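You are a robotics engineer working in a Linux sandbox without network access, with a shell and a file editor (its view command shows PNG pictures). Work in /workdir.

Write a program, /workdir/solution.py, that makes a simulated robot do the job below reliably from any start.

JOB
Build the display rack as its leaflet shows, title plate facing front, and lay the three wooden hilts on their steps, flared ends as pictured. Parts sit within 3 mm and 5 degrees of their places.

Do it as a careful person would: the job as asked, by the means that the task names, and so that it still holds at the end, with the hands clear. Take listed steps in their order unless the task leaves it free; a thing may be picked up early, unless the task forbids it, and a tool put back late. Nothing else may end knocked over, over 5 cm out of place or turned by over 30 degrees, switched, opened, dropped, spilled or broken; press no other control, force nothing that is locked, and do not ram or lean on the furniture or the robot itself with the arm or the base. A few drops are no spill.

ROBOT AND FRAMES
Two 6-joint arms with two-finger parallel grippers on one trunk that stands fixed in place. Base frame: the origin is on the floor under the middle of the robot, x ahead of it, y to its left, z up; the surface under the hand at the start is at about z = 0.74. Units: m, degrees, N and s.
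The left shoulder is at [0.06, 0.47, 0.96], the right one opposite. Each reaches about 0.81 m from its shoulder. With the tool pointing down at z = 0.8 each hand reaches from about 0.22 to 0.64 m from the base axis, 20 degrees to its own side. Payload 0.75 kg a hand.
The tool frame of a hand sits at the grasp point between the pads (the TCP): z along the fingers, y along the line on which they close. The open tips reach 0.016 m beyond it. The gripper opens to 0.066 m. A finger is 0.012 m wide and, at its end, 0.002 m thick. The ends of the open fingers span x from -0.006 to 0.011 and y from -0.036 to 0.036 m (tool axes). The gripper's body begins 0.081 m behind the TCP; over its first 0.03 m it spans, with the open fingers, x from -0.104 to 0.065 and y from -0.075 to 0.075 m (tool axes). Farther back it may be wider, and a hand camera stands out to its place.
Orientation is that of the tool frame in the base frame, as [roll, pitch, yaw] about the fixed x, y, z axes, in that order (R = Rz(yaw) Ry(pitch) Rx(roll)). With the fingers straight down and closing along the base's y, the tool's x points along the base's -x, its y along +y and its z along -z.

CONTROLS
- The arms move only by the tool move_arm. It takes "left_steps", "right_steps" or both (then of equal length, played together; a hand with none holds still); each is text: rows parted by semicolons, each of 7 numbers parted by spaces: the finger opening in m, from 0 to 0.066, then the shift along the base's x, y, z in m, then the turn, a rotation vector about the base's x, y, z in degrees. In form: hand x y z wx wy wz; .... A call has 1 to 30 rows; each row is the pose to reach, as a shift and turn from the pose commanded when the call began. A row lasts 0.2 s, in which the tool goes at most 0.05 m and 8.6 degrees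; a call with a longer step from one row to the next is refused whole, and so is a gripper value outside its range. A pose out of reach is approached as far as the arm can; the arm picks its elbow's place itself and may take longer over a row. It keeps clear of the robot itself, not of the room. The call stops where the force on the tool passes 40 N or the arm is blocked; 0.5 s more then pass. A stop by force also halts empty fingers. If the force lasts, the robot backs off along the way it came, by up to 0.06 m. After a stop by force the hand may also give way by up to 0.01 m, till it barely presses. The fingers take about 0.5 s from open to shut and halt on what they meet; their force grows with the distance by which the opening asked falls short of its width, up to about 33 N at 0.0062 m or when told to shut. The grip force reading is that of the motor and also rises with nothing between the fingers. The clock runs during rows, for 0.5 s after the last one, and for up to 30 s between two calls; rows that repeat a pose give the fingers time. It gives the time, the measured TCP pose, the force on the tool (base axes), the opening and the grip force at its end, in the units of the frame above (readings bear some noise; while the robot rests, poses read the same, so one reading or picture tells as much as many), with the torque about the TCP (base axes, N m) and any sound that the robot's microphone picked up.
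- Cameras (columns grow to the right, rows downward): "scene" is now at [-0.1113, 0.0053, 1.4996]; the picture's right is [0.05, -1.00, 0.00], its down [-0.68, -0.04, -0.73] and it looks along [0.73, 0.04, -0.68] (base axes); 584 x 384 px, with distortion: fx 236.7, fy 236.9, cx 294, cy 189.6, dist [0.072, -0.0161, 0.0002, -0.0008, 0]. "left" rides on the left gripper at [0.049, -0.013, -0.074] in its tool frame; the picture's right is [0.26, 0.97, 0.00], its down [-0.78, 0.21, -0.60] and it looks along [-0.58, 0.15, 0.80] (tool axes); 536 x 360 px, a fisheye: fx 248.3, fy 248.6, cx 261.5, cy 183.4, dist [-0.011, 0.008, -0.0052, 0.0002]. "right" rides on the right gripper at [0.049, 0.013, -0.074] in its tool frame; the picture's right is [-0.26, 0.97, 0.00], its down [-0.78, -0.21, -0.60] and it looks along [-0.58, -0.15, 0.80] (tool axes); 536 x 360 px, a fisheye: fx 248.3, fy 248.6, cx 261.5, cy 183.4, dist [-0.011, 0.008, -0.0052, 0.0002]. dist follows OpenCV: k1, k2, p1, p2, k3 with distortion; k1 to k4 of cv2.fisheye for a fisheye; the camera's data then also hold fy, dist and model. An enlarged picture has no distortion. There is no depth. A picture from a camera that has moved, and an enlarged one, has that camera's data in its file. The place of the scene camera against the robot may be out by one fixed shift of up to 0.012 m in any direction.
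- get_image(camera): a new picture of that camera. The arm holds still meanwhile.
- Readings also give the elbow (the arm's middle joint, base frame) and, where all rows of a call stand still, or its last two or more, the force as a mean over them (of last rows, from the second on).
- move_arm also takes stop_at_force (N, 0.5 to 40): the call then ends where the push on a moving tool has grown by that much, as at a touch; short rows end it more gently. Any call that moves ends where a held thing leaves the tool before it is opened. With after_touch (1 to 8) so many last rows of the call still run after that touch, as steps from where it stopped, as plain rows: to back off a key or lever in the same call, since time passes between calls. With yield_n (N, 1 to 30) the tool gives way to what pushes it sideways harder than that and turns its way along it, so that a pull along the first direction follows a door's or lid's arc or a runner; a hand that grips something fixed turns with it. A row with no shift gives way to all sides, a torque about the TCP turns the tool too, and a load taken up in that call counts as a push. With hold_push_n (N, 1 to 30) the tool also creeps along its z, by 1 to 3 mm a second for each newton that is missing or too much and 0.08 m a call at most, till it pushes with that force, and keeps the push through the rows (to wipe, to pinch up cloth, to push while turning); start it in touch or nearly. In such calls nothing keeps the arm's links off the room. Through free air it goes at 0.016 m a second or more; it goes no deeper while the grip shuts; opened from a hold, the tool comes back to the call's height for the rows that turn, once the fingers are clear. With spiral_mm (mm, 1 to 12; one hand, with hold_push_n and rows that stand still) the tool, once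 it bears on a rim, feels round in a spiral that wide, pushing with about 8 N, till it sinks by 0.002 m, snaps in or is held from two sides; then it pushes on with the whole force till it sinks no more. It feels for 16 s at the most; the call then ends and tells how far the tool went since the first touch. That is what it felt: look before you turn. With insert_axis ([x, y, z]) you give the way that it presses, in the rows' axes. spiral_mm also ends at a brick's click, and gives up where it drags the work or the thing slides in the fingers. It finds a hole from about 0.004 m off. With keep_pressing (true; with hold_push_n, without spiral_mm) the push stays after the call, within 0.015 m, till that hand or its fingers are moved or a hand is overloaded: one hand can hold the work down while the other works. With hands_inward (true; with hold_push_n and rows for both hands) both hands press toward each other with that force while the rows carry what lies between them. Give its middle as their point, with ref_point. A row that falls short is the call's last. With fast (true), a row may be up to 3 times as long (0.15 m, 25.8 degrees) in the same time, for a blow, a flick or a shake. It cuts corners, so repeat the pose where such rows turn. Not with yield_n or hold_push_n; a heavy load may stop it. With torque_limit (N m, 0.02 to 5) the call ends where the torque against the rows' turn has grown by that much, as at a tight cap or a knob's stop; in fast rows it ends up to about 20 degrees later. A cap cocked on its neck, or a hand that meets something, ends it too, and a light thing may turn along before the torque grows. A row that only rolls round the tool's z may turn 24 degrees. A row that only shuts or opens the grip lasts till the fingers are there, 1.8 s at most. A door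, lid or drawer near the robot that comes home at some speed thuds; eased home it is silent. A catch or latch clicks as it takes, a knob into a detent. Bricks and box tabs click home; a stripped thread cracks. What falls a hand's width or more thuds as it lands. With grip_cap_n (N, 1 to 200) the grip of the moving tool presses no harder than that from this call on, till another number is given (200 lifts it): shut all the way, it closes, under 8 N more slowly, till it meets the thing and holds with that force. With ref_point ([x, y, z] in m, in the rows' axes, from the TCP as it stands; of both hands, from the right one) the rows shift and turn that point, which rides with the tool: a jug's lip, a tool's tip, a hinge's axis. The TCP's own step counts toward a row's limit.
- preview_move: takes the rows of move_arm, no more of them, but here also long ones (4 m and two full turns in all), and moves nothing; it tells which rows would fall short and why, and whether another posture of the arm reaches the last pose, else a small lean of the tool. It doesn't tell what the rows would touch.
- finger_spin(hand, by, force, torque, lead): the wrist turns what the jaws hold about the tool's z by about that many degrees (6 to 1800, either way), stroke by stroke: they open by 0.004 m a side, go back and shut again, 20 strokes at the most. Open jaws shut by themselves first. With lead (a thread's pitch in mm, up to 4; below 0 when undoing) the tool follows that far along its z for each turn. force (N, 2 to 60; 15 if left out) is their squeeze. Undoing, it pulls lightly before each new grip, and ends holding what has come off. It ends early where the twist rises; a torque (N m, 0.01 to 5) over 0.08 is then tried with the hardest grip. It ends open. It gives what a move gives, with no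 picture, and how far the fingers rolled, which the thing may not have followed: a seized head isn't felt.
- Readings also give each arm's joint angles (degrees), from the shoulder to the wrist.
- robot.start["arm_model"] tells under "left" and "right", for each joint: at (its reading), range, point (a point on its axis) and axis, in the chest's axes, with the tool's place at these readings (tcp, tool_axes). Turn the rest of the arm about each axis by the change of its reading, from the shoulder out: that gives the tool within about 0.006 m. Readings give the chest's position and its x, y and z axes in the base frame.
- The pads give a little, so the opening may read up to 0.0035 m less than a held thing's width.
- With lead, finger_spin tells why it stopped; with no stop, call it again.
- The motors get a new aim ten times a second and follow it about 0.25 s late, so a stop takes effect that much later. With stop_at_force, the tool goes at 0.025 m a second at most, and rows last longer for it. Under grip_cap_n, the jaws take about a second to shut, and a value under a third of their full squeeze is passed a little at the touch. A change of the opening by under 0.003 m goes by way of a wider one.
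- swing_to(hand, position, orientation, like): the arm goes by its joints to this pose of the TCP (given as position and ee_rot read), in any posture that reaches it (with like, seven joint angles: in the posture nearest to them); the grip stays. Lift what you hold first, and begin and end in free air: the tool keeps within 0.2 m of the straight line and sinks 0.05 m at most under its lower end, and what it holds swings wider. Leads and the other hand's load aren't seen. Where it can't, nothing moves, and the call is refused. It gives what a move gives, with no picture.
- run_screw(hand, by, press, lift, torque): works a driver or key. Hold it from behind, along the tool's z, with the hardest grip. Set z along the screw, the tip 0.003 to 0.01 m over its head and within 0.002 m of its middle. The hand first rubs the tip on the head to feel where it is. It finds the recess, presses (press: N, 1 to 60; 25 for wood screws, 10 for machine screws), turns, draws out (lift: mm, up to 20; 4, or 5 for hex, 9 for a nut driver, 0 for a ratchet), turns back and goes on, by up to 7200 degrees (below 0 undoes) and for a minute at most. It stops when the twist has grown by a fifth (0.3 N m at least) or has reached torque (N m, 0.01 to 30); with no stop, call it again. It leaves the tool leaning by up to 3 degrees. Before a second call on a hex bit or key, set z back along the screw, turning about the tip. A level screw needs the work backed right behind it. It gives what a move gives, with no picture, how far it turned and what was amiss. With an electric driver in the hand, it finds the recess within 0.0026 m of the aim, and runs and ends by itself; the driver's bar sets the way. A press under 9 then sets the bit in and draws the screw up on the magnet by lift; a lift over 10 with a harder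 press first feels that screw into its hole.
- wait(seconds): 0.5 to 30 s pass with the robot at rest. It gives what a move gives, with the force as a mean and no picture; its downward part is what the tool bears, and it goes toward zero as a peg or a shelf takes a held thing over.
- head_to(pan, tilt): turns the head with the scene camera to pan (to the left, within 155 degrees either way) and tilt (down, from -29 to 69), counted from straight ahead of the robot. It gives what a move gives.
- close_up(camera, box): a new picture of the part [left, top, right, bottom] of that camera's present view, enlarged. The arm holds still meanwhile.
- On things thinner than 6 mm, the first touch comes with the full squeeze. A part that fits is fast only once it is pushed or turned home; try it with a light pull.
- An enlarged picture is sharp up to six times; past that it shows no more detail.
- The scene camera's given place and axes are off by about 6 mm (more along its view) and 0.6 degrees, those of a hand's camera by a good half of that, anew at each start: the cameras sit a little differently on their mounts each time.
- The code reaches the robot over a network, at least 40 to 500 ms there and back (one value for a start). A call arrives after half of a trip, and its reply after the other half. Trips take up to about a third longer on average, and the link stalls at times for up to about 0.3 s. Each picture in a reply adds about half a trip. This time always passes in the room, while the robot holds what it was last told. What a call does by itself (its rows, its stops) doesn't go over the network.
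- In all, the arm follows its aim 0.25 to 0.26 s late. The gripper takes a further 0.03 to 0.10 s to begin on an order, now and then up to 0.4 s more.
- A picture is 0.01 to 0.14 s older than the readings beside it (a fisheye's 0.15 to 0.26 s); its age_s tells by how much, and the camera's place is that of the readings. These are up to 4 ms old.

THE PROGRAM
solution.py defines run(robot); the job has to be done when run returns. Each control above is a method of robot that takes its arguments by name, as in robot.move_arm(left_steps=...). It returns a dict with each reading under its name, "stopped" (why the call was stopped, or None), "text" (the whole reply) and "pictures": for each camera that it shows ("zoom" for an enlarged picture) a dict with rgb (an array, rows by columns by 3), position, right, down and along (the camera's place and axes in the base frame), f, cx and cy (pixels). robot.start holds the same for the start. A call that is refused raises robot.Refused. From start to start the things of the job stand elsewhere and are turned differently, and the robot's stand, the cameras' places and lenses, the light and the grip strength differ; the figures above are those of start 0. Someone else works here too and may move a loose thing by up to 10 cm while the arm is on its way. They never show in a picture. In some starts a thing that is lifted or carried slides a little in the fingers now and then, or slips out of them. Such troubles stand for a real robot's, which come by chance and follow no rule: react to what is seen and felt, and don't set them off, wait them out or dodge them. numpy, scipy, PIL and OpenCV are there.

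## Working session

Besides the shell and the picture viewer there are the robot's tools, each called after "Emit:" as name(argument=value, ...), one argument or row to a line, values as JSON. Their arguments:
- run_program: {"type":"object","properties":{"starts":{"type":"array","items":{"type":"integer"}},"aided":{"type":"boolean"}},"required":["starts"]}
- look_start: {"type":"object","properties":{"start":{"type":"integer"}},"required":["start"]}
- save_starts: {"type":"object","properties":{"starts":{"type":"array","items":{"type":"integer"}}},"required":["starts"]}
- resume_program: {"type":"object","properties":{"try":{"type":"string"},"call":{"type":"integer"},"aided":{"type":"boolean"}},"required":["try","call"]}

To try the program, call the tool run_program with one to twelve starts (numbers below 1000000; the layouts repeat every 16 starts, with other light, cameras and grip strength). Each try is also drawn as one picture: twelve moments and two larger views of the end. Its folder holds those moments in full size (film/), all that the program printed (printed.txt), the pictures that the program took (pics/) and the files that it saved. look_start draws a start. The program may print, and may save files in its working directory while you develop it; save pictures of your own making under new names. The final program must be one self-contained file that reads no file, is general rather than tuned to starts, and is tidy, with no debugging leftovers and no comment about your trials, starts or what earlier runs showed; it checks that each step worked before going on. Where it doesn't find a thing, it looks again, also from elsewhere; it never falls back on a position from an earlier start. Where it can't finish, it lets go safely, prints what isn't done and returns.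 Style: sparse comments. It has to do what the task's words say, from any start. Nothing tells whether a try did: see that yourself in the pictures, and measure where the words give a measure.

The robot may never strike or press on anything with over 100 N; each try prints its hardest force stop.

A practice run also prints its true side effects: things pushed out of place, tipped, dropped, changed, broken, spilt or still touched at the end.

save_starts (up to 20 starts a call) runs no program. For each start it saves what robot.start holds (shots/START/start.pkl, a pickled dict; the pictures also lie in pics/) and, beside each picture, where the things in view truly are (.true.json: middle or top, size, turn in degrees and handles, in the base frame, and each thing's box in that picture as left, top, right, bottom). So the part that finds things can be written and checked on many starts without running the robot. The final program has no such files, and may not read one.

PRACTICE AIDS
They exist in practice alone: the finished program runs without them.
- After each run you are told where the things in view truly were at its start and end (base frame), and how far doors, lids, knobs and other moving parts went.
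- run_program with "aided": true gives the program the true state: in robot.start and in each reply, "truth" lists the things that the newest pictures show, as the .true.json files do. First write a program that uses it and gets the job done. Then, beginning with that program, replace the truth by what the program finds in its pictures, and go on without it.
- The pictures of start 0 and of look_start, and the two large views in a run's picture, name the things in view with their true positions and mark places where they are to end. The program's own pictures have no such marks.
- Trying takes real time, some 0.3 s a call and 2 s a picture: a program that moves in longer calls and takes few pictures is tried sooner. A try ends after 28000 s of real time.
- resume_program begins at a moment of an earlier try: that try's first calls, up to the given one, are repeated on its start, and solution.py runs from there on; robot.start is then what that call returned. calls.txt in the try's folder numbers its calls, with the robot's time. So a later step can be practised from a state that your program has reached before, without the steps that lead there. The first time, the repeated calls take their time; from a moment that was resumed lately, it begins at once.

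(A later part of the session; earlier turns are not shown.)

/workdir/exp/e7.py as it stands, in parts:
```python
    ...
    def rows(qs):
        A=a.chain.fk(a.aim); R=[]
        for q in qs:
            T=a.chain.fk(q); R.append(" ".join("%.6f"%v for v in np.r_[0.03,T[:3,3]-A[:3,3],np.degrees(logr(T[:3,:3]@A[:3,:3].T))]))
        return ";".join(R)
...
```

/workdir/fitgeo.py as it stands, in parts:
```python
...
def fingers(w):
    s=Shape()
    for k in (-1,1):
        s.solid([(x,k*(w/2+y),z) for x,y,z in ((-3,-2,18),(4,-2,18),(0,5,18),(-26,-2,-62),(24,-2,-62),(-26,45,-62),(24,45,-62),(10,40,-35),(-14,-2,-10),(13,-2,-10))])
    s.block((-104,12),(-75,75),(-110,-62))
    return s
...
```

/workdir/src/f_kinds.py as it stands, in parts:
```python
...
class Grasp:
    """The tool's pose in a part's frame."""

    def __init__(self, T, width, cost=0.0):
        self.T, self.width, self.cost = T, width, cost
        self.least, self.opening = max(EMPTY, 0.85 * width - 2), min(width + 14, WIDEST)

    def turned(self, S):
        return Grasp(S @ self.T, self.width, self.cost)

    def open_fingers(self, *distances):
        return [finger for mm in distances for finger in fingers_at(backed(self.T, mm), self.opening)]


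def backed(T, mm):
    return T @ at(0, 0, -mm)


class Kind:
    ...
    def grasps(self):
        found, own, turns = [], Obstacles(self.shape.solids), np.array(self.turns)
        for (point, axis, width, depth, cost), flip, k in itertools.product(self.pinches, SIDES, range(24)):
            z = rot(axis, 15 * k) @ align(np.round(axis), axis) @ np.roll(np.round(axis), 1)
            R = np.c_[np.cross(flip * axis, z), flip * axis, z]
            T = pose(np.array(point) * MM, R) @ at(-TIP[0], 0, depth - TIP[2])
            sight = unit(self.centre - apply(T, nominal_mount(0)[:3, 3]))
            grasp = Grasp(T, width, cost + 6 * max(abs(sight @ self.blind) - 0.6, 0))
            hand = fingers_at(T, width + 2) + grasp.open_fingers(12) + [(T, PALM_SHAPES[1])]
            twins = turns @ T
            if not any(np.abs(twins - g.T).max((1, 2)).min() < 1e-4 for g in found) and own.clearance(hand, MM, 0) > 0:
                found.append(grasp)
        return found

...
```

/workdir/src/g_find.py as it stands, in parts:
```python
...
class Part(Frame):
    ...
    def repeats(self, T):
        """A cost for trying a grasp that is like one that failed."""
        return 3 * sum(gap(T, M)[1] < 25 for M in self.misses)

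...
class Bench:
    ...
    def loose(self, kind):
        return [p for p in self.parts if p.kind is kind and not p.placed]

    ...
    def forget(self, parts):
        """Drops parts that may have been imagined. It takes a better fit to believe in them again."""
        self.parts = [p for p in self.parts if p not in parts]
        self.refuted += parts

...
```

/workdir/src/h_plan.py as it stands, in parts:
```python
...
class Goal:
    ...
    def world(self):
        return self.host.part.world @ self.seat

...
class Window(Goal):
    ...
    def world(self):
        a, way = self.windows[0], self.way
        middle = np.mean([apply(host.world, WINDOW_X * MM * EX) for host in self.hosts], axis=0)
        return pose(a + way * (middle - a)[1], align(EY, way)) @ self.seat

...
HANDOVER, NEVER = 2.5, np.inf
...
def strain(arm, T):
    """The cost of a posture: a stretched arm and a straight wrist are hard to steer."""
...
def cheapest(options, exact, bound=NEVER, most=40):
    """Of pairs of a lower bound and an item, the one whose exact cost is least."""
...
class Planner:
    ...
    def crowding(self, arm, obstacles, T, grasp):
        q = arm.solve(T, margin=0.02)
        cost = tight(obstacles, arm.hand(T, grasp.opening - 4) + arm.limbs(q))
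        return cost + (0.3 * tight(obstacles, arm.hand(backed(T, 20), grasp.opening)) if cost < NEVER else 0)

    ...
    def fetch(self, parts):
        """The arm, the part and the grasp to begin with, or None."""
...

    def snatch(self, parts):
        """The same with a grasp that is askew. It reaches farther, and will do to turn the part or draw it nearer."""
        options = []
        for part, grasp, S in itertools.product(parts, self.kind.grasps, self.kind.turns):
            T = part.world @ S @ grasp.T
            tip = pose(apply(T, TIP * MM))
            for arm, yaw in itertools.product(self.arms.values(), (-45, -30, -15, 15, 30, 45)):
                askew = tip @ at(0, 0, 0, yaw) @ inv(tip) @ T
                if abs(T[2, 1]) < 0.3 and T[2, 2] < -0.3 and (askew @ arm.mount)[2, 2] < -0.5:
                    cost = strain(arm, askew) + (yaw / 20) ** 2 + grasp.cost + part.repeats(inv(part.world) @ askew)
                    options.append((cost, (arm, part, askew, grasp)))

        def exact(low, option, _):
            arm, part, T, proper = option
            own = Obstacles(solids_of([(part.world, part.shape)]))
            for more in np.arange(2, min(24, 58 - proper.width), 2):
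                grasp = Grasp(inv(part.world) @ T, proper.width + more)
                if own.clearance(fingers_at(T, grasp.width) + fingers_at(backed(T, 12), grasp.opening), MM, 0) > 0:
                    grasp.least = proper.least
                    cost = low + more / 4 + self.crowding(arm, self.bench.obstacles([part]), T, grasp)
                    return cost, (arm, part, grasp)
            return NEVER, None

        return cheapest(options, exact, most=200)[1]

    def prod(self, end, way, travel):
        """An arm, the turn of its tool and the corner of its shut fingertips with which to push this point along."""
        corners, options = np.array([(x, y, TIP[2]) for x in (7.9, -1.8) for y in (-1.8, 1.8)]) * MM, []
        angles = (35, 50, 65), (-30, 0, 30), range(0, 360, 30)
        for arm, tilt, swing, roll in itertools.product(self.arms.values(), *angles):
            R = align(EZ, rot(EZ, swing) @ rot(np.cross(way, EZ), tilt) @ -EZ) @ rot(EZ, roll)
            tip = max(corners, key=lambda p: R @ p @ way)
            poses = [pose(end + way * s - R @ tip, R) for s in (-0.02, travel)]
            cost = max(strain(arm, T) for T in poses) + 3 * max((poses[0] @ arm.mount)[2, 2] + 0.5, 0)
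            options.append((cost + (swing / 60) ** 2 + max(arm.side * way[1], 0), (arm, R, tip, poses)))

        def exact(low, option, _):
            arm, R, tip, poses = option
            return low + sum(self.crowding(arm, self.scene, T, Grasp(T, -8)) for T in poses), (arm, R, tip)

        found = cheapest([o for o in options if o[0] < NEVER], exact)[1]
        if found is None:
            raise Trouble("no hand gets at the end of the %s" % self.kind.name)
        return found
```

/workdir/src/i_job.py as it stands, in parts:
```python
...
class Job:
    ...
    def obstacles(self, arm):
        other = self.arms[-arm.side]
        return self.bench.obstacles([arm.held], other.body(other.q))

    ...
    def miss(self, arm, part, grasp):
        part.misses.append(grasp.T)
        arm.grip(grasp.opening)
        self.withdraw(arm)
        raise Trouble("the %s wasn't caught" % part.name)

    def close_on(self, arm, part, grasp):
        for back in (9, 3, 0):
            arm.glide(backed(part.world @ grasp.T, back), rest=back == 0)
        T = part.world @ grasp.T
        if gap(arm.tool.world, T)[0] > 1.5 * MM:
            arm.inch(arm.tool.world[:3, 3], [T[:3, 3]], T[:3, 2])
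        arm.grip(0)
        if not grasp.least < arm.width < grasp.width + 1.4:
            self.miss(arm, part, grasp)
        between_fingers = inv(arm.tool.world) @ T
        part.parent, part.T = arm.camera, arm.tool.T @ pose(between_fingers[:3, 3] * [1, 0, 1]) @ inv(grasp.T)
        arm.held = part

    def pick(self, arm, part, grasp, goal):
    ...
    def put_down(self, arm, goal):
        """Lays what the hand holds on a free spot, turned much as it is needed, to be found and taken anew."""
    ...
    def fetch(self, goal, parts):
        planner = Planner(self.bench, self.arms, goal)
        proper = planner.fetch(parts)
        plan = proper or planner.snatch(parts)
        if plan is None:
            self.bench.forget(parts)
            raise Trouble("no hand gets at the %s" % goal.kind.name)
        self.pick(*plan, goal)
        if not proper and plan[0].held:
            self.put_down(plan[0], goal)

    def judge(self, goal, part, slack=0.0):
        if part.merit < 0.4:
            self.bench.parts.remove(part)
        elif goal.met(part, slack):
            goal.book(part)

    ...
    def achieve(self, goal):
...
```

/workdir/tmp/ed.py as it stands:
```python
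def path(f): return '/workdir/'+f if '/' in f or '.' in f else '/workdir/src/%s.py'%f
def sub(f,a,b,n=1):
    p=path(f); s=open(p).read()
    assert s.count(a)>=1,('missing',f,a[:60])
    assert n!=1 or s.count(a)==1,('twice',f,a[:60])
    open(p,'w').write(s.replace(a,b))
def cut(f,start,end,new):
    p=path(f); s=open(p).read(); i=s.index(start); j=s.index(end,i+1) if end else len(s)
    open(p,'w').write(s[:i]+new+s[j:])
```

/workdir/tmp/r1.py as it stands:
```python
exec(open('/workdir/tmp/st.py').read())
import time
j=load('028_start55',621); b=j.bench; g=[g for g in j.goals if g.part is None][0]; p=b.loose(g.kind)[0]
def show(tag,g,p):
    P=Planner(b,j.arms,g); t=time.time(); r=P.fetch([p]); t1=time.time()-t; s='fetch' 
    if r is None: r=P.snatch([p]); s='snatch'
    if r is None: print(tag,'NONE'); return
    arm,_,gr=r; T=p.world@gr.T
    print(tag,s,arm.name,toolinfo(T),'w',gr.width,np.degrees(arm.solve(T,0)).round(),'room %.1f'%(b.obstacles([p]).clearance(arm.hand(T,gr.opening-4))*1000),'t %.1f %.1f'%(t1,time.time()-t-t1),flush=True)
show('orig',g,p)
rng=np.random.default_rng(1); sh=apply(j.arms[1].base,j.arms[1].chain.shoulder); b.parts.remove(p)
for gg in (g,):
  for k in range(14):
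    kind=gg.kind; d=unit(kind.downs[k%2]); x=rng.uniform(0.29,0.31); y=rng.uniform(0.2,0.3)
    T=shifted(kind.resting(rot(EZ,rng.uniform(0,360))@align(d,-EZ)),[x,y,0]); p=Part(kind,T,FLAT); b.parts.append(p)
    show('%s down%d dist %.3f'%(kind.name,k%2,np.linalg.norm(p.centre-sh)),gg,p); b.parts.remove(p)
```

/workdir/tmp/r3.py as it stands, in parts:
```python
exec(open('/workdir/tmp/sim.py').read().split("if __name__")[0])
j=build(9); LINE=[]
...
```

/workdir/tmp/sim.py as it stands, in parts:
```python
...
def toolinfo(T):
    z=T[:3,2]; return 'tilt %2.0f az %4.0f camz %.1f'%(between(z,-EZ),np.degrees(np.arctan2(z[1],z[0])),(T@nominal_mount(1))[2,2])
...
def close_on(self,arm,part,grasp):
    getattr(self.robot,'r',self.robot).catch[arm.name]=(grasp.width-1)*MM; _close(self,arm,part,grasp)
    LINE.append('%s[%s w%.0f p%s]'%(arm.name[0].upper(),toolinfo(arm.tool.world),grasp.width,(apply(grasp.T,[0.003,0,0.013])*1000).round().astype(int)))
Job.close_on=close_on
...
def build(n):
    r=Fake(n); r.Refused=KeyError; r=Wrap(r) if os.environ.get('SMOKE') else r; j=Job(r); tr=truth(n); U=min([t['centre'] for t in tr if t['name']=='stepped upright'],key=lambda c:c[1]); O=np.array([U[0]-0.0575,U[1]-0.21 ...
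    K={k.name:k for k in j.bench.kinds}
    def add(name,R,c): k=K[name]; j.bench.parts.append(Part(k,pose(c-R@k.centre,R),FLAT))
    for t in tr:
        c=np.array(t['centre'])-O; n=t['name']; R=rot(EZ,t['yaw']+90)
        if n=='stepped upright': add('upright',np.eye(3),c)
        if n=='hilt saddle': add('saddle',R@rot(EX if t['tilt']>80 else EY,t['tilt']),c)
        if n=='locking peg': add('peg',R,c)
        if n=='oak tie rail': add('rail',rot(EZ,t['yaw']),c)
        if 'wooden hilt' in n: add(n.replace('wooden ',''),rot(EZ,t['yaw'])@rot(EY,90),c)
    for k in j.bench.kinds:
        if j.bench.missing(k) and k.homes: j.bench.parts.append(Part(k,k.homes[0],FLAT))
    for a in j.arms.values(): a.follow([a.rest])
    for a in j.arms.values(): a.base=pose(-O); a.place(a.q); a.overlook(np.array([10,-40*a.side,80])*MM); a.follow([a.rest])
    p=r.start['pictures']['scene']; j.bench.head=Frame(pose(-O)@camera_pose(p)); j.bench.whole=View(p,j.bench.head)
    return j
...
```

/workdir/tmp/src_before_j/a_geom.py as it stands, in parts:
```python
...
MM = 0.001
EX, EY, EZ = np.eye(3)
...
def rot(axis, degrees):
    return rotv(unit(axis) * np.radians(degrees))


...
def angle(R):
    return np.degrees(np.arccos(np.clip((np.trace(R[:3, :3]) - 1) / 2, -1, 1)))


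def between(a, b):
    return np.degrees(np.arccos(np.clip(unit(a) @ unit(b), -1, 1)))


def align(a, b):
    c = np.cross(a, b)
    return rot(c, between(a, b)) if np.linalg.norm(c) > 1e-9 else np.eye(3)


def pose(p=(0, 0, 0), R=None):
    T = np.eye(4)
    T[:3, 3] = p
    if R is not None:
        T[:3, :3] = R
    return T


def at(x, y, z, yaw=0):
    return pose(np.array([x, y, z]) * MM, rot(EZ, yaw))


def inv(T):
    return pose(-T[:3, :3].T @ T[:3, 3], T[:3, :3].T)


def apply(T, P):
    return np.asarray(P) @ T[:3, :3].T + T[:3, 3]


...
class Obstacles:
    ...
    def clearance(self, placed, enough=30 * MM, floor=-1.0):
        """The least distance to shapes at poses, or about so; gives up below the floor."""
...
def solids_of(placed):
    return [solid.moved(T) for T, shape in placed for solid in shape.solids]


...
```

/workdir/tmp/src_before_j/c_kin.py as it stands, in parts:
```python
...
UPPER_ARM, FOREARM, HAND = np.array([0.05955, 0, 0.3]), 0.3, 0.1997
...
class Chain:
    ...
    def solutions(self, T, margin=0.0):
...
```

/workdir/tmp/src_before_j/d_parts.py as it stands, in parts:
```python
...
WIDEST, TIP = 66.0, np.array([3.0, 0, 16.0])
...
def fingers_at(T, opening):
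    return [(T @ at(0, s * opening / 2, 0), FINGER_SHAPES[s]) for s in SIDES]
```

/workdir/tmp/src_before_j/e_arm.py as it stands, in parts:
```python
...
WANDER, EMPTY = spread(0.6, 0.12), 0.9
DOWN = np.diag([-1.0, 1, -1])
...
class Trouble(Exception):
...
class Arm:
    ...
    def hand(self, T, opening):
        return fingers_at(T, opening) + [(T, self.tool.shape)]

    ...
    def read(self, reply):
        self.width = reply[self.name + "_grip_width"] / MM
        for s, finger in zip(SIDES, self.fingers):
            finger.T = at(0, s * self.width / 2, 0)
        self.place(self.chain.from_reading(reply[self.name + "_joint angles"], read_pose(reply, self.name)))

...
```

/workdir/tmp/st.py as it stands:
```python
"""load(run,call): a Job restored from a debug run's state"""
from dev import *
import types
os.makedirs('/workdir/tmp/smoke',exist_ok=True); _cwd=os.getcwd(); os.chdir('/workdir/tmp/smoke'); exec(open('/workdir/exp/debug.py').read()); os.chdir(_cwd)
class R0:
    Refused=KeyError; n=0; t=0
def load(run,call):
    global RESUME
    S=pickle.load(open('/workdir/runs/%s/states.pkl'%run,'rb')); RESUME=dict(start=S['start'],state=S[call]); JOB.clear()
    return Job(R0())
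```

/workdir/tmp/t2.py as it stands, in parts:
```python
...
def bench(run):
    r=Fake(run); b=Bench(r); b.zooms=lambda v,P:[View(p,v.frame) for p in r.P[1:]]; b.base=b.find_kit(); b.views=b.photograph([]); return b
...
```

View /workdir/tmp/a.png

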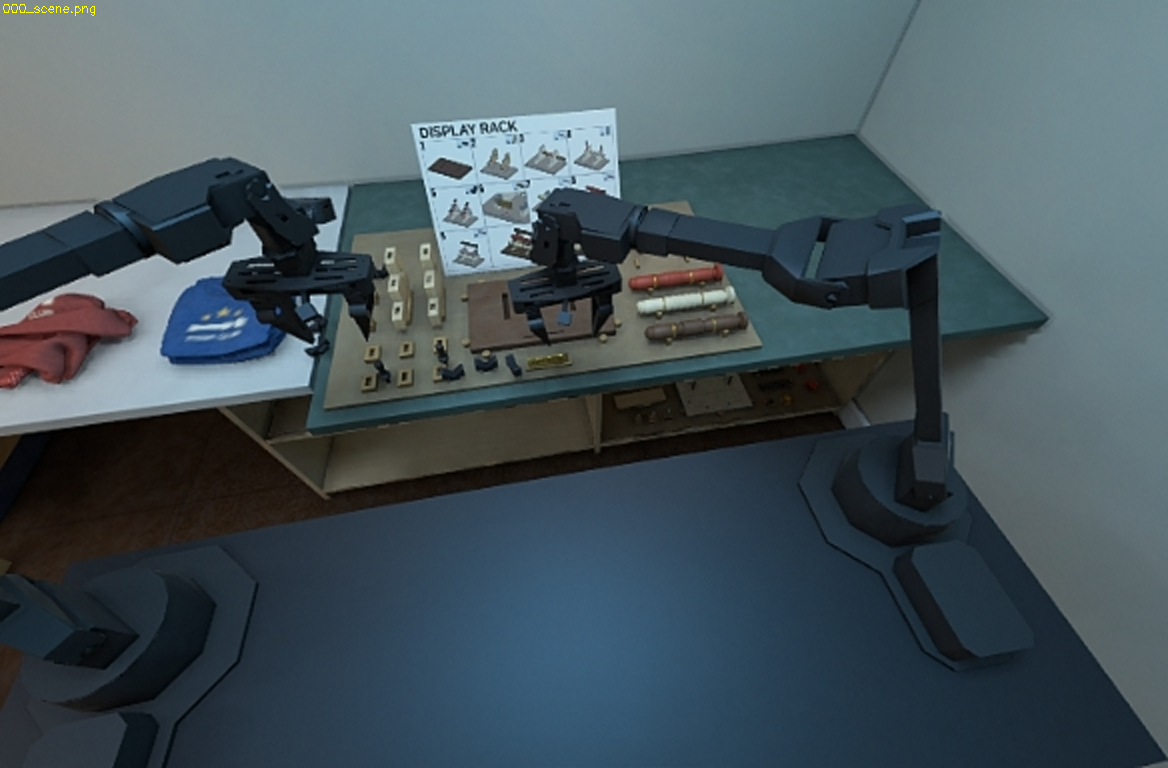

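```bash
cd /workdir && cat > tmp/e.py <<'EOF'
from ed import *
cut('h_plan','''    def snatch(self''','''    def prod(self''','''    def snatch(self, parts):
        """The same with a grasp that is askew. It reaches farther, and will do to turn the part or draw it nearer."""
        options, kind = [], self.kind
        for part, S, (point, axis, width, depth, cost) in itertools.product(parts, kind.turns[:4], kind.pinches):
            place, axis = apply(part.world @ S, np.array(point) * MM), (part.world @ S)[:3, :3] @ axis
            angles = (30, 38, 45, 52, 60), range(-56, 57, 8), (0, 180)
            for arm, tilt, swing, roll in itertools.product(self.arms.values(), *angles) if abs(axis[2]) < 0.2 else ():
                x, y, _ = place - apply(arm.base, arm.chain.shoulder)
                R = rot(EZ, np.degrees(np.arctan2(y, x)) + swing) @ rot(EY, -tilt) @ DOWN @ rot(EZ, roll)
                T, skew = pose(place, R) @ at(-TIP[0], 0, depth - TIP[2]), 90 - abs(between(axis, R[:, 1]) - 90)
                if skew < 55:
                    low = cost + strain(arm, T) + (skew / 20) ** 2 + part.repeats(inv(part.world) @ T)
                    options.append((low + 3 * max((T @ arm.mount)[2, 2] + 0.3, 0), (arm, part, T, width)))

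        def exact(low, option, _):
            arm, part, T, width = option
            own = Obstacles(solids_of([(part.world, part.shape)]))
            for wider in np.arange(width + 2, WIDEST - 7, 2):
                grasp = Grasp(inv(part.world) @ T, wider)
                if own.clearance(fingers_at(T, wider) + fingers_at(backed(T, 12), grasp.opening), MM, 0) > 0:
                    grasp.least = Grasp(T, width).least
                    cost = (wider - width) / 4 + self.crowding(arm, self.bench.obstacles([part]), T, grasp)
                    return low + cost, (arm, part, grasp)
            return NEVER, None

        return cheapest(options, exact, most=400)[1]

''')
sub('tmp/sim.py',"    LINE.append('%s[%s w%.0f p%s]'","    LINE.append('%s[%s bend %.0f w%.0f p%s]'")
sub('tmp/sim.py',"toolinfo(arm.tool.world),grasp.width,(apply","toolinfo(arm.tool.world),np.degrees(arm.q[2]-.196),grasp.width,(apply")
EOF
./py tmp/e.py; time ./py tmp/sim.py 9 2>&1 | cut -c1-530;  ./py tmp/r1.py | cut -c1-140
```

```text
== layout 9
right upright     5.2s  79 L[tilt 45 az    0 camz -0.2 bend 51 w19 p[43  0 69]] R[tilt 18 az   50 camz -0.9 bend 73 w19 p[-49   0  14]] -> tilt 45 az   -0 camz -1.0 bend 1.15 wrist 0.61 room 8.8
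left upright      1.7s  43 L[tilt 60 az    0 camz 0.1 bend 67 w19 p[-14   0  24]] -> tilt 60 az   -0 camz 0.1 bend 0.66 wrist 0.78 room 14.3
rail: no hand gets at the rail
Traceback (most recent call last):
  File "/workdir/tmp/sim.py", line 101, in <module>
    try: j.achieve(g)
         ~~~~~~~~~^^^
  File "i_job.py", line 543, in achieve
  File "h_plan.py", line 155, in stage
IndexError: list index out of range
orig snatch left tilt 60 az  -49 camz 0.1 w 24.2 [   8.   69.   49.   76.   37. -102.] room 6.1 t 0.7 1.0
saddle down0 dist 0.751 fetch left tilt 60 az  -38 camz 0.1 w 42 [ 11.  67.  50.  78.  25. -97.] room 14.6 t 10.9 0.0
saddle down1 dist 0.781 snatch left tilt 52 az  -21 camz -0.0 w 22.2 [22. 68. 45. -2. 16. -3.] room 6.4 t 0.1 0.5
saddle down0 dist 0.774 snatch left tilt 60 az  -13 camz 0.1 w 24.0 [ 24.  68.  51. -79.  11.  79.] room 11.6 t 0.0 0.6
saddle down1 dist 0.750 snatch left tilt 60 az    4 camz 0.1 w 22.2 [ 28.  66.  56. -86.  29.  97.] room 6.3 t 0.1 0.7
saddle down0 dist 0.752 snatch left tilt 52 az   -2 camz -0.0 w 46.0 [ 23.  67.  46. -46.  24.  52.] room 14.6 t 0.0 0.8
saddle down1 dist 0.779 fetch left tilt 60 az  -35 camz 0.1 w 20.2 [ 20.  68.  52.  83.  15. -96.] room 6.3 t 0.4 0.0
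saddle down0 dist 0.768 snatch left tilt 60 az  -14 camz 0.1 w 46.0 [ 25.  68.  48. -70.  11.  70.] room 4.4 t 0.0 0.6
saddle down1 dist 0.763 fetch left tilt 60 az   -7 camz 0.1 w 20.2 [ 25.  64.  59. -99.  17. 103.] room 6.3 t 0.5 0.0
saddle down0 dist 0.766 snatch left tilt 60 az   -3 camz 0.1 w 22.0 [ 25.  67.  52. -83.  20.  88.] room 11.6 t 0.0 0.7
saddle down1 dist 0.774 snatch left tilt 52 az  -23 camz -0.0 w 22.2 [23. 66. 49. -2. 13. -3.] room 6.4 t 0.1 0.6
saddle down0 dist 0.779 NONE
saddle down1 dist 0.768 fetch left tilt 45 az  -30 camz -1.0 w 20.2 [ 16.  68.  43.  21.  28. 146.] room 5.8 t 0.5 0.0
saddle down0 dist 0.755 fetch left tilt 45 az  -15 camz -1.0 w 16 [  22.   64.   50.  -15.   23. -166.] room 1.9 t 0.1 0.0
saddle down1 dist 0.754 snatch left tilt 45 az  -34 camz -1.0 w 26.2 [ 15.  66.  47.  31.  28. 132.] room 5.8 t 0.1 0.8
real	0m14.202s
user	0m14.091s
sys	0m0.096s
```

```bash
cd /workdir && cat > tmp/r3.py <<'EOF'
exec(open('/workdir/tmp/sim.py').read().split("if __name__")[0])
j=build(9); LINE=[]
for g in j.goals[:2]: j.achieve(g)
b=j.bench; g=j.goals[2]; part=b.loose(g.kind)[0]; arm=j.arms[-1]; around=b.obstacles([part]); own=Obstacles(solids_of([(part.world,part.shape)])); rows=[]
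for s in range(-110,111,10):
  place,axis=apply(part.world,[s*MM,0,0]),part.world[:3,1]
  for tilt,az,roll in itertools.product((38,45,49,52,56,60),range(-60,61,4),(0,180)):
    R=rot(EZ,az)@rot(EY,-tilt)@DOWN@rot(EZ,roll); T=pose(place,R)@at(-TIP[0],0,2-TIP[2]); skew=90-abs(between(axis,R[:,1])-90)
    st=strain(arm,T)
    if skew<62 and st<NEVER:
        w=next((w for w in range(24,68,2) if own.clearance(fingers_at(T,w),MM,0)>0),99); w2=next((w for w in range(24,68,2) if own.clearance(fingers_at(backed(T,12),w),MM,0)>0),99)
        rows.append((w,w2,s,round(skew),round(st,1),toolinfo(T),round(around.clearance(arm.hand(T,min(w+10,66)),0.02,-0.02)*1000,1)))
print(len(rows))
for r in sorted(r for r in rows if r[-1]>0)[:24]: print(r)
EOF
./py tmp/r3.py | sed 's/np.float64//g; s/array//g'
```

```text
0
```

```bash
cd /workdir && cat >> tmp/r3.py <<'EOF'
sh=apply(arm.base,arm.chain.shoulder); print(sh,part.centre,np.degrees(arm.chain.low),np.degrees(arm.chain.high))
for tilt in (45,52,60):
  for roll in (0,180):
    R=rot(EZ,-27)@rot(EY,-tilt)@DOWN@rot(EZ,roll); T=pose(part.centre,R)@at(-TIP[0],0,2-TIP[2])
    print(toolinfo(T),np.linalg.norm(T[:3,3]-T[:3,2]*HAND-sh),[np.degrees(q).round() for q in arm.chain.solutions(inv(arm.base)@T,-1)])
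EOF
./py tmp/r3.py | sed 's/np.float64//g; s/array//g'
```

```text
0
[-0.55 -0.43  0.21] [ 0.18 -0.37  0.01] [-175. -104.    2. -175. -105. -175.] [175.  70. 178. 175. 126. 175.]
tilt 45 az  -27 camz -0.2 0.6129863061039963 []
tilt 45 az  -27 camz -1.0 0.6100587842196898 []
tilt 52 az  -27 camz -0.0 0.601354771946998 [([ 13.,  78.,  25., -48.,  43.,  66.]), ([  13.,   78.,   25.,  132.,  -43., -114.])]
tilt 52 az  -27 camz -0.9 0.599104179165868 [([  13.,   77.,   28.,  -50.,   42., -111.]), ([ 13.,  77.,  28., 130., -42.,  69.])]
tilt 60 az  -27 camz 0.1 0.5918323469247344 [([ 14.,  75.,  36., -68.,  38.,  87.]), ([ 14.,  75.,  36., 112., -38., -93.])]
tilt 60 az  -27 camz -0.9 0.5904376262444645 [([ 14.,  75.,  37., -70.,  38., -91.]), ([ 14.,  75.,  37., 110., -38.,  89.])]
```

```bash
cd /workdir && cat > tmp/e.py <<'EOF'
from ed import *
sub('f_kinds','''    """The tool's pose in a part's frame."""

    def __init__(self, T, width, cost=0.0):
        self.T, self.width, self.cost = T, width, cost
        self.least, self.opening = max(EMPTY, 0.85 * width - 2), min(width + 14, WIDEST)
''','''    """The tool's pose in a part's frame. One that is askew becomes the square one if the part turns in the fingers."""

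    def __init__(self, T, width, cost=0.0, square=None):
        self.T, self.width, self.cost, self.square = T, width, cost, square or self
        self.opening = min(width + 14, WIDEST)
''')
sub('f_kinds','''def backed(T, mm):''','''def pinching(point, R, depth):
    return pose(point, R) @ at(-TIP[0], 0, depth - TIP[2])


def backed(T, mm):''')
sub('f_kinds','T = pose(np.array(point) * MM, R) @ at(-TIP[0], 0, depth - TIP[2])','T = pinching(np.array(point) * MM, R, depth)')
sub('i_job','''        if not grasp.least < arm.width < grasp.width + 1.4:
            self.miss(arm, part, grasp)
''','''        if not max(EMPTY, 0.85 * grasp.square.width - 2) < arm.width < grasp.width + 1.4:
            self.miss(arm, part, grasp)
        grasp = grasp.square if arm.width < grasp.square.width + 1.4 else grasp
''')
cut('i_job','''        proper = planner.fetch(parts)''','''    def judge(self''','''        plan = planner.fetch(parts) or planner.snatch(parts)
        if plan is None:
            self.bench.forget(parts)
            raise Trouble("no hand gets at the %s" % goal.kind.name)
        self.pick(*plan, goal)
        arm, part, grasp = plan
        if arm.held and grasp.square is not grasp and (arm.width > grasp.square.width + 1.4 or part.merit < 0.55):
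            self.put_down(arm, goal)

''')
cut('h_plan','''    def snatch(self''','''    def prod(self''','''    def snatch(self, parts):
        """The same with a grasp that is askew, which reaches farther."""
        options, angles = [], ((30, 38, 45, 52, 60), range(-56, 57, 8), (0, 180))
        for part, S, (point, axis, width, depth, cost) in itertools.product(parts, self.kind.turns, self.kind.pinches):
            X, back = part.world @ S, inv(part.world)
            place, axis = apply(X, np.array(point) * MM), X[:3, :3] @ axis
            for arm, tilt, swing, roll in itertools.product(self.arms.values(), *angles) if abs(axis[2]) < 0.13 else ():
                x, y, _ = place - apply(arm.base, arm.chain.shoulder)
                R = rot(EZ, np.degrees(np.arctan2(y, x)) + swing) @ rot(EY, -tilt) @ DOWN @ rot(EZ, roll)
                T, turn = pinching(place, R, depth), align(R[:, 1], axis * np.sign(axis @ R[:, 1]))
                if angle(turn) < 50:
                    low = cost + strain(arm, T) + (angle(turn) / 20) ** 2 + 3 * max((T @ arm.mount)[2, 2] + 0.3, 0)
                    square = Grasp(back @ pinching(place, turn @ R, depth), width)
                    options.append((low + part.repeats(back @ T), (arm, part, T, square)))

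        def exact(low, option, _):
            arm, part, T, square = option
            own = Obstacles(solids_of([(part.world, part.shape)]))
            for width in np.arange(square.width + 2, WIDEST - 7, 2):
                grasp = Grasp(inv(part.world) @ T, width, square=square)
                if own.clearance(fingers_at(T, width) + fingers_at(backed(T, 12), grasp.opening), MM, 0) > 0:
                    cost = (width - square.width) / 4 + self.crowding(arm, self.bench.obstacles([part]), T, grasp)
                    return low + cost, (arm, part, grasp)
            return NEVER, None

        return cheapest(options, exact, most=400)[1]

''')
sub('tmp/sim.py',"    for k in j.bench.kinds:\n        if j.bench.missing","    if os.environ.get('HOME_RAIL'): j.bench.parts=[p for p in j.bench.parts if p.name!='rail']\n    for k in j.bench.kinds:\n        if j.bench.missing")
sub('tmp/sim.py',"catch[arm.name]=(grasp.width-1)*MM","catch[arm.name]=(grasp.square.width-1)*MM")
EOF
./py tmp/e.py; (HOME_RAIL=1 ./py tmp/sim.py 9 2>&1 | cut -c1-730) & (HOME_RAIL=1 STOP=rail ./py tmp/sim.py 3 11 2>&1 | cut -c1-530 > tmp/o2.txt); wait; cat tmp/o2.txt
```

```text
== layout 9
right upright    10.0s  79 L[tilt 45 az    0 camz -0.2 bend 51 w19 p[43  0 69]] R[tilt 18 az   50 camz -0.9 bend 73 w19 p[-49   0  14]] -> tilt 45 az   -0 camz -1.0 bend 1.15 wrist 0.61 room 8.8
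left upright      3.3s  43 L[tilt 60 az    0 camz 0.1 bend 67 w19 p[-14   0  24]] -> tilt 60 az   -0 camz 0.1 bend 0.66 wrist 0.78 room 14.3
rail             62.3s 179 R[tilt 38 az   56 camz -0.3 bend 28 w46 p[-28   0   0]] L[tilt 65 az  -15 camz -0.6 bend 90 w24 p[42  0  0]] R[tilt 77 az  102 camz -0.2 bend 98 w25 p[-79   1   2]] -> tilt 31 az   65 camz -0.5 bend 0.47 wrist 1.05 room 30.0 R[tilt 31 az   65 camz -0.5 bend 33 w25 p[-105    1    2]] -> tilt 33 az   66 camz -0.4 bend 0.52 wrist 1.02 room 30.0
e_arm.py:157: UserWarning: Gimbal lock detected. Setting third angle to zero since it is not possible to uniquely determine all angles.
right peg        17.0s  81 L[tilt 45 az   41 camz -1.0 bend 92 w15 p[ 0 -1 52]] R[tilt 70 az  105 camz 0.2 bend 84 w11 p[ 1  1 36]] -> tilt 90 az   60 camz 0.6 bend 0.96 wrist 0.98 room 2.0
left peg         10.3s  51 L[tilt 75 az   -8 camz 0.4 bend 102 w11 p[ 0  1 36]] -> tilt 75 az  -60 camz 0.4 bend 0.75 wrist 0.60 room 0.7
right saddle 3    6.5s  42 R[tilt 45 az   20 camz -1.0 bend 68 w16 p[14  0  7]] -> tilt 45 az   -0 camz -1.0 bend 0.66 wrist 0.80 room 3.1
right saddle 2    7.2s  73 L[tilt  0 az   46 camz -0.8 bend 64 w20 p[-18   5  10]] R[tilt 51 az  114 camz -0.7 bend 69 w16 p[14  0  7]] -> tilt 30 az   -0 camz -1.0 bend 0.70 wrist 0.94 room 3.1
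right saddle 1    4.2s  51 R[tilt 30 az   92 camz -1.0 bend 25 w16 p[-14   0   7]] -> tilt 30 az   -0 camz -1.0 bend 1.02 wrist 0.78 room 3.0
left saddle 3    20.8s 129 L[tilt  3 az  -81 camz -0.8 bend 64 w16 p[-14   0   7]] R[tilt 82 az   82 camz -0.4 bend 99 w16 p[14  0  7]] L[tilt 74 az  -77 camz -0.6 bend 104 w16 p[-14   0   7]] -> tilt 75 az    0 camz 0.4 bend 0.47 wrist 0.81 room 3.1
left saddle 2     9.9s  50 L[tilt 45 az  -29 camz -1.0 bend 30 w22 p[-14   0   7]] -> tilt 45 az    0 camz -1.0 bend 0.45 wrist 0.94 room 3.0
left saddle 1    14.2s 123 L[tilt 45 az   36 camz -0.2 bend 64 w22 p[-17   4  10]] R[tilt 70 az  102 camz -0.8 bend 87 w42 p[ 0  0 10]] L[tilt 55 az -102 camz -0.6 bend 81 w16 p[-14   0   7]] -> tilt 45 az    0 camz -1.0 bend 0.63 wrist 0.85 room 3.2
title plate       3.3s  42 R[tilt 30 az   90 camz -1.0 bend 60 w3 p[ 0 27 19]] -> tilt 30 az   90 camz -1.0 bend 0.59 wrist 1.00 room 6.0
cream hilt        3.4s  28 R[tilt 15 az   90 camz -0.9 bend 68 w33 p[ 6  0 -5]] -> tilt 33 az   28 camz -0.7 bend 0.79 wrist 0.68 room 19.9
red hilt          3.2s  28 R[tilt 33 az   66 camz -0.9 bend 59 w33 p[ 5  1 -6]] -> tilt 41 az   49 camz -0.8 bend 0.63 wrist 0.65 room 5.0
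FAILED the brown hilt isn't in place ['R[tilt 45 az   90 camz -1.0 bend 91 w33 p[ 4  0 -7]]', 'PUT [-150. -410.   17.]', 'R[tilt 29 az  120 camz -0.4 bend 85 w33 p[ 5  0 -6]]', 'PUT [-150. -410.   17.]', 'R[tilt 29 az  120 camz -0.4 bend 85 w33 p[ 5  0 -6]]', 'PUT [-150. -410.   17.]', 'R[tilt 29 az  120 camz -0.4 bend 85 w33 p[ 5  0 -6]]', 'PUT [-150. -410.   17.]', 'R[tilt 29 az  120 camz -0.4 bend 85 w33 p[ 5  0 -6]]', 'PUT [-150. -410.   17.]', 'R[tilt 29 az  120 camz -0.4 bend 85 w33 p[ 5  0 -6]]', 'PUT [-150. -410.   17.]', 'R[tilt 29 az  120 camz -0.4 bend 85 w33 p[ 5  0 -6]]', 'PUT [-150. -410.   17.]', 'R[tilt 29 az  120 camz -0.4 bend 85 w33 p[ 5  0 -6]]', 'PUT [-150. -410.   17.]', 'R[tilt 29 az  120 camz -0.4
review []
sim 1279.0999999999988 calls 613 looks 193
== layout 3
right upright    10.2s  78 L[tilt 30 az    0 camz -0.4 bend 60 w19 p[42  0 69]] R[tilt 18 az   42 camz -0.8 bend 73 w19 p[-49   0  14]] -> tilt 45 az   -0 camz -1.0 bend 1.12 wrist 0.71 room 8.8
left upright      3.1s  40 L[tilt 30 az    0 camz -0.4 bend 62 w19 p[ 8  0 37]] -> tilt 30 az   -0 camz -0.4 bend 0.69 wrist 0.93 room 30.0
rail             60.4s 193 R[tilt 21 az   46 camz -0.9 bend 44 w25 p[-29   1   2]] L[tilt 87 az  -77 camz -0.6 bend 107 w24 p[0 0 0]] R[tilt 73 az   89 camz -0.4 bend 101 w24 p[78  0  0]] -> tilt 43 az   90 camz -0.2 bend 0.48 wrist 1.19 room 30.0 R[tilt 43 az   90 camz -0.2 bend 34 w24 p[-104    0    0]] -> tilt 45 az   90 camz -0.2 bend 0.53 wrist 1.17 room 30.0
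review []
sim 328.0999999999998 calls 153 looks 51
== layout 11
right upright     5.4s  36 L[tilt 45 az    0 camz -1.0 bend 95 w19 p[ 9  0 37]] -> tilt 45 az    0 camz -1.0 bend 0.65 wrist 0.93 room 19.4
left upright      3.7s  38 L[tilt 15 az    0 camz -0.6 bend 76 w19 p[ 8  0 37]] -> tilt 15 az   -0 camz -0.6 bend 0.94 wrist 1.00 room 30.0
rail             17.2s 112 R[tilt 45 az   90 camz -0.2 bend 44 w24 p[-28   0   0]] -> tilt 43 az   90 camz -0.2 bend 0.54 wrist 1.04 room 9.6 R[tilt 43 az   90 camz -0.2 bend 40 w24 p[-60   0   0]] -> tilt 45 az   90 camz -0.2 bend 0.63 wrist 1.01 room 18.1
review []
sim 203.69999999999985 calls 111 looks 39
```

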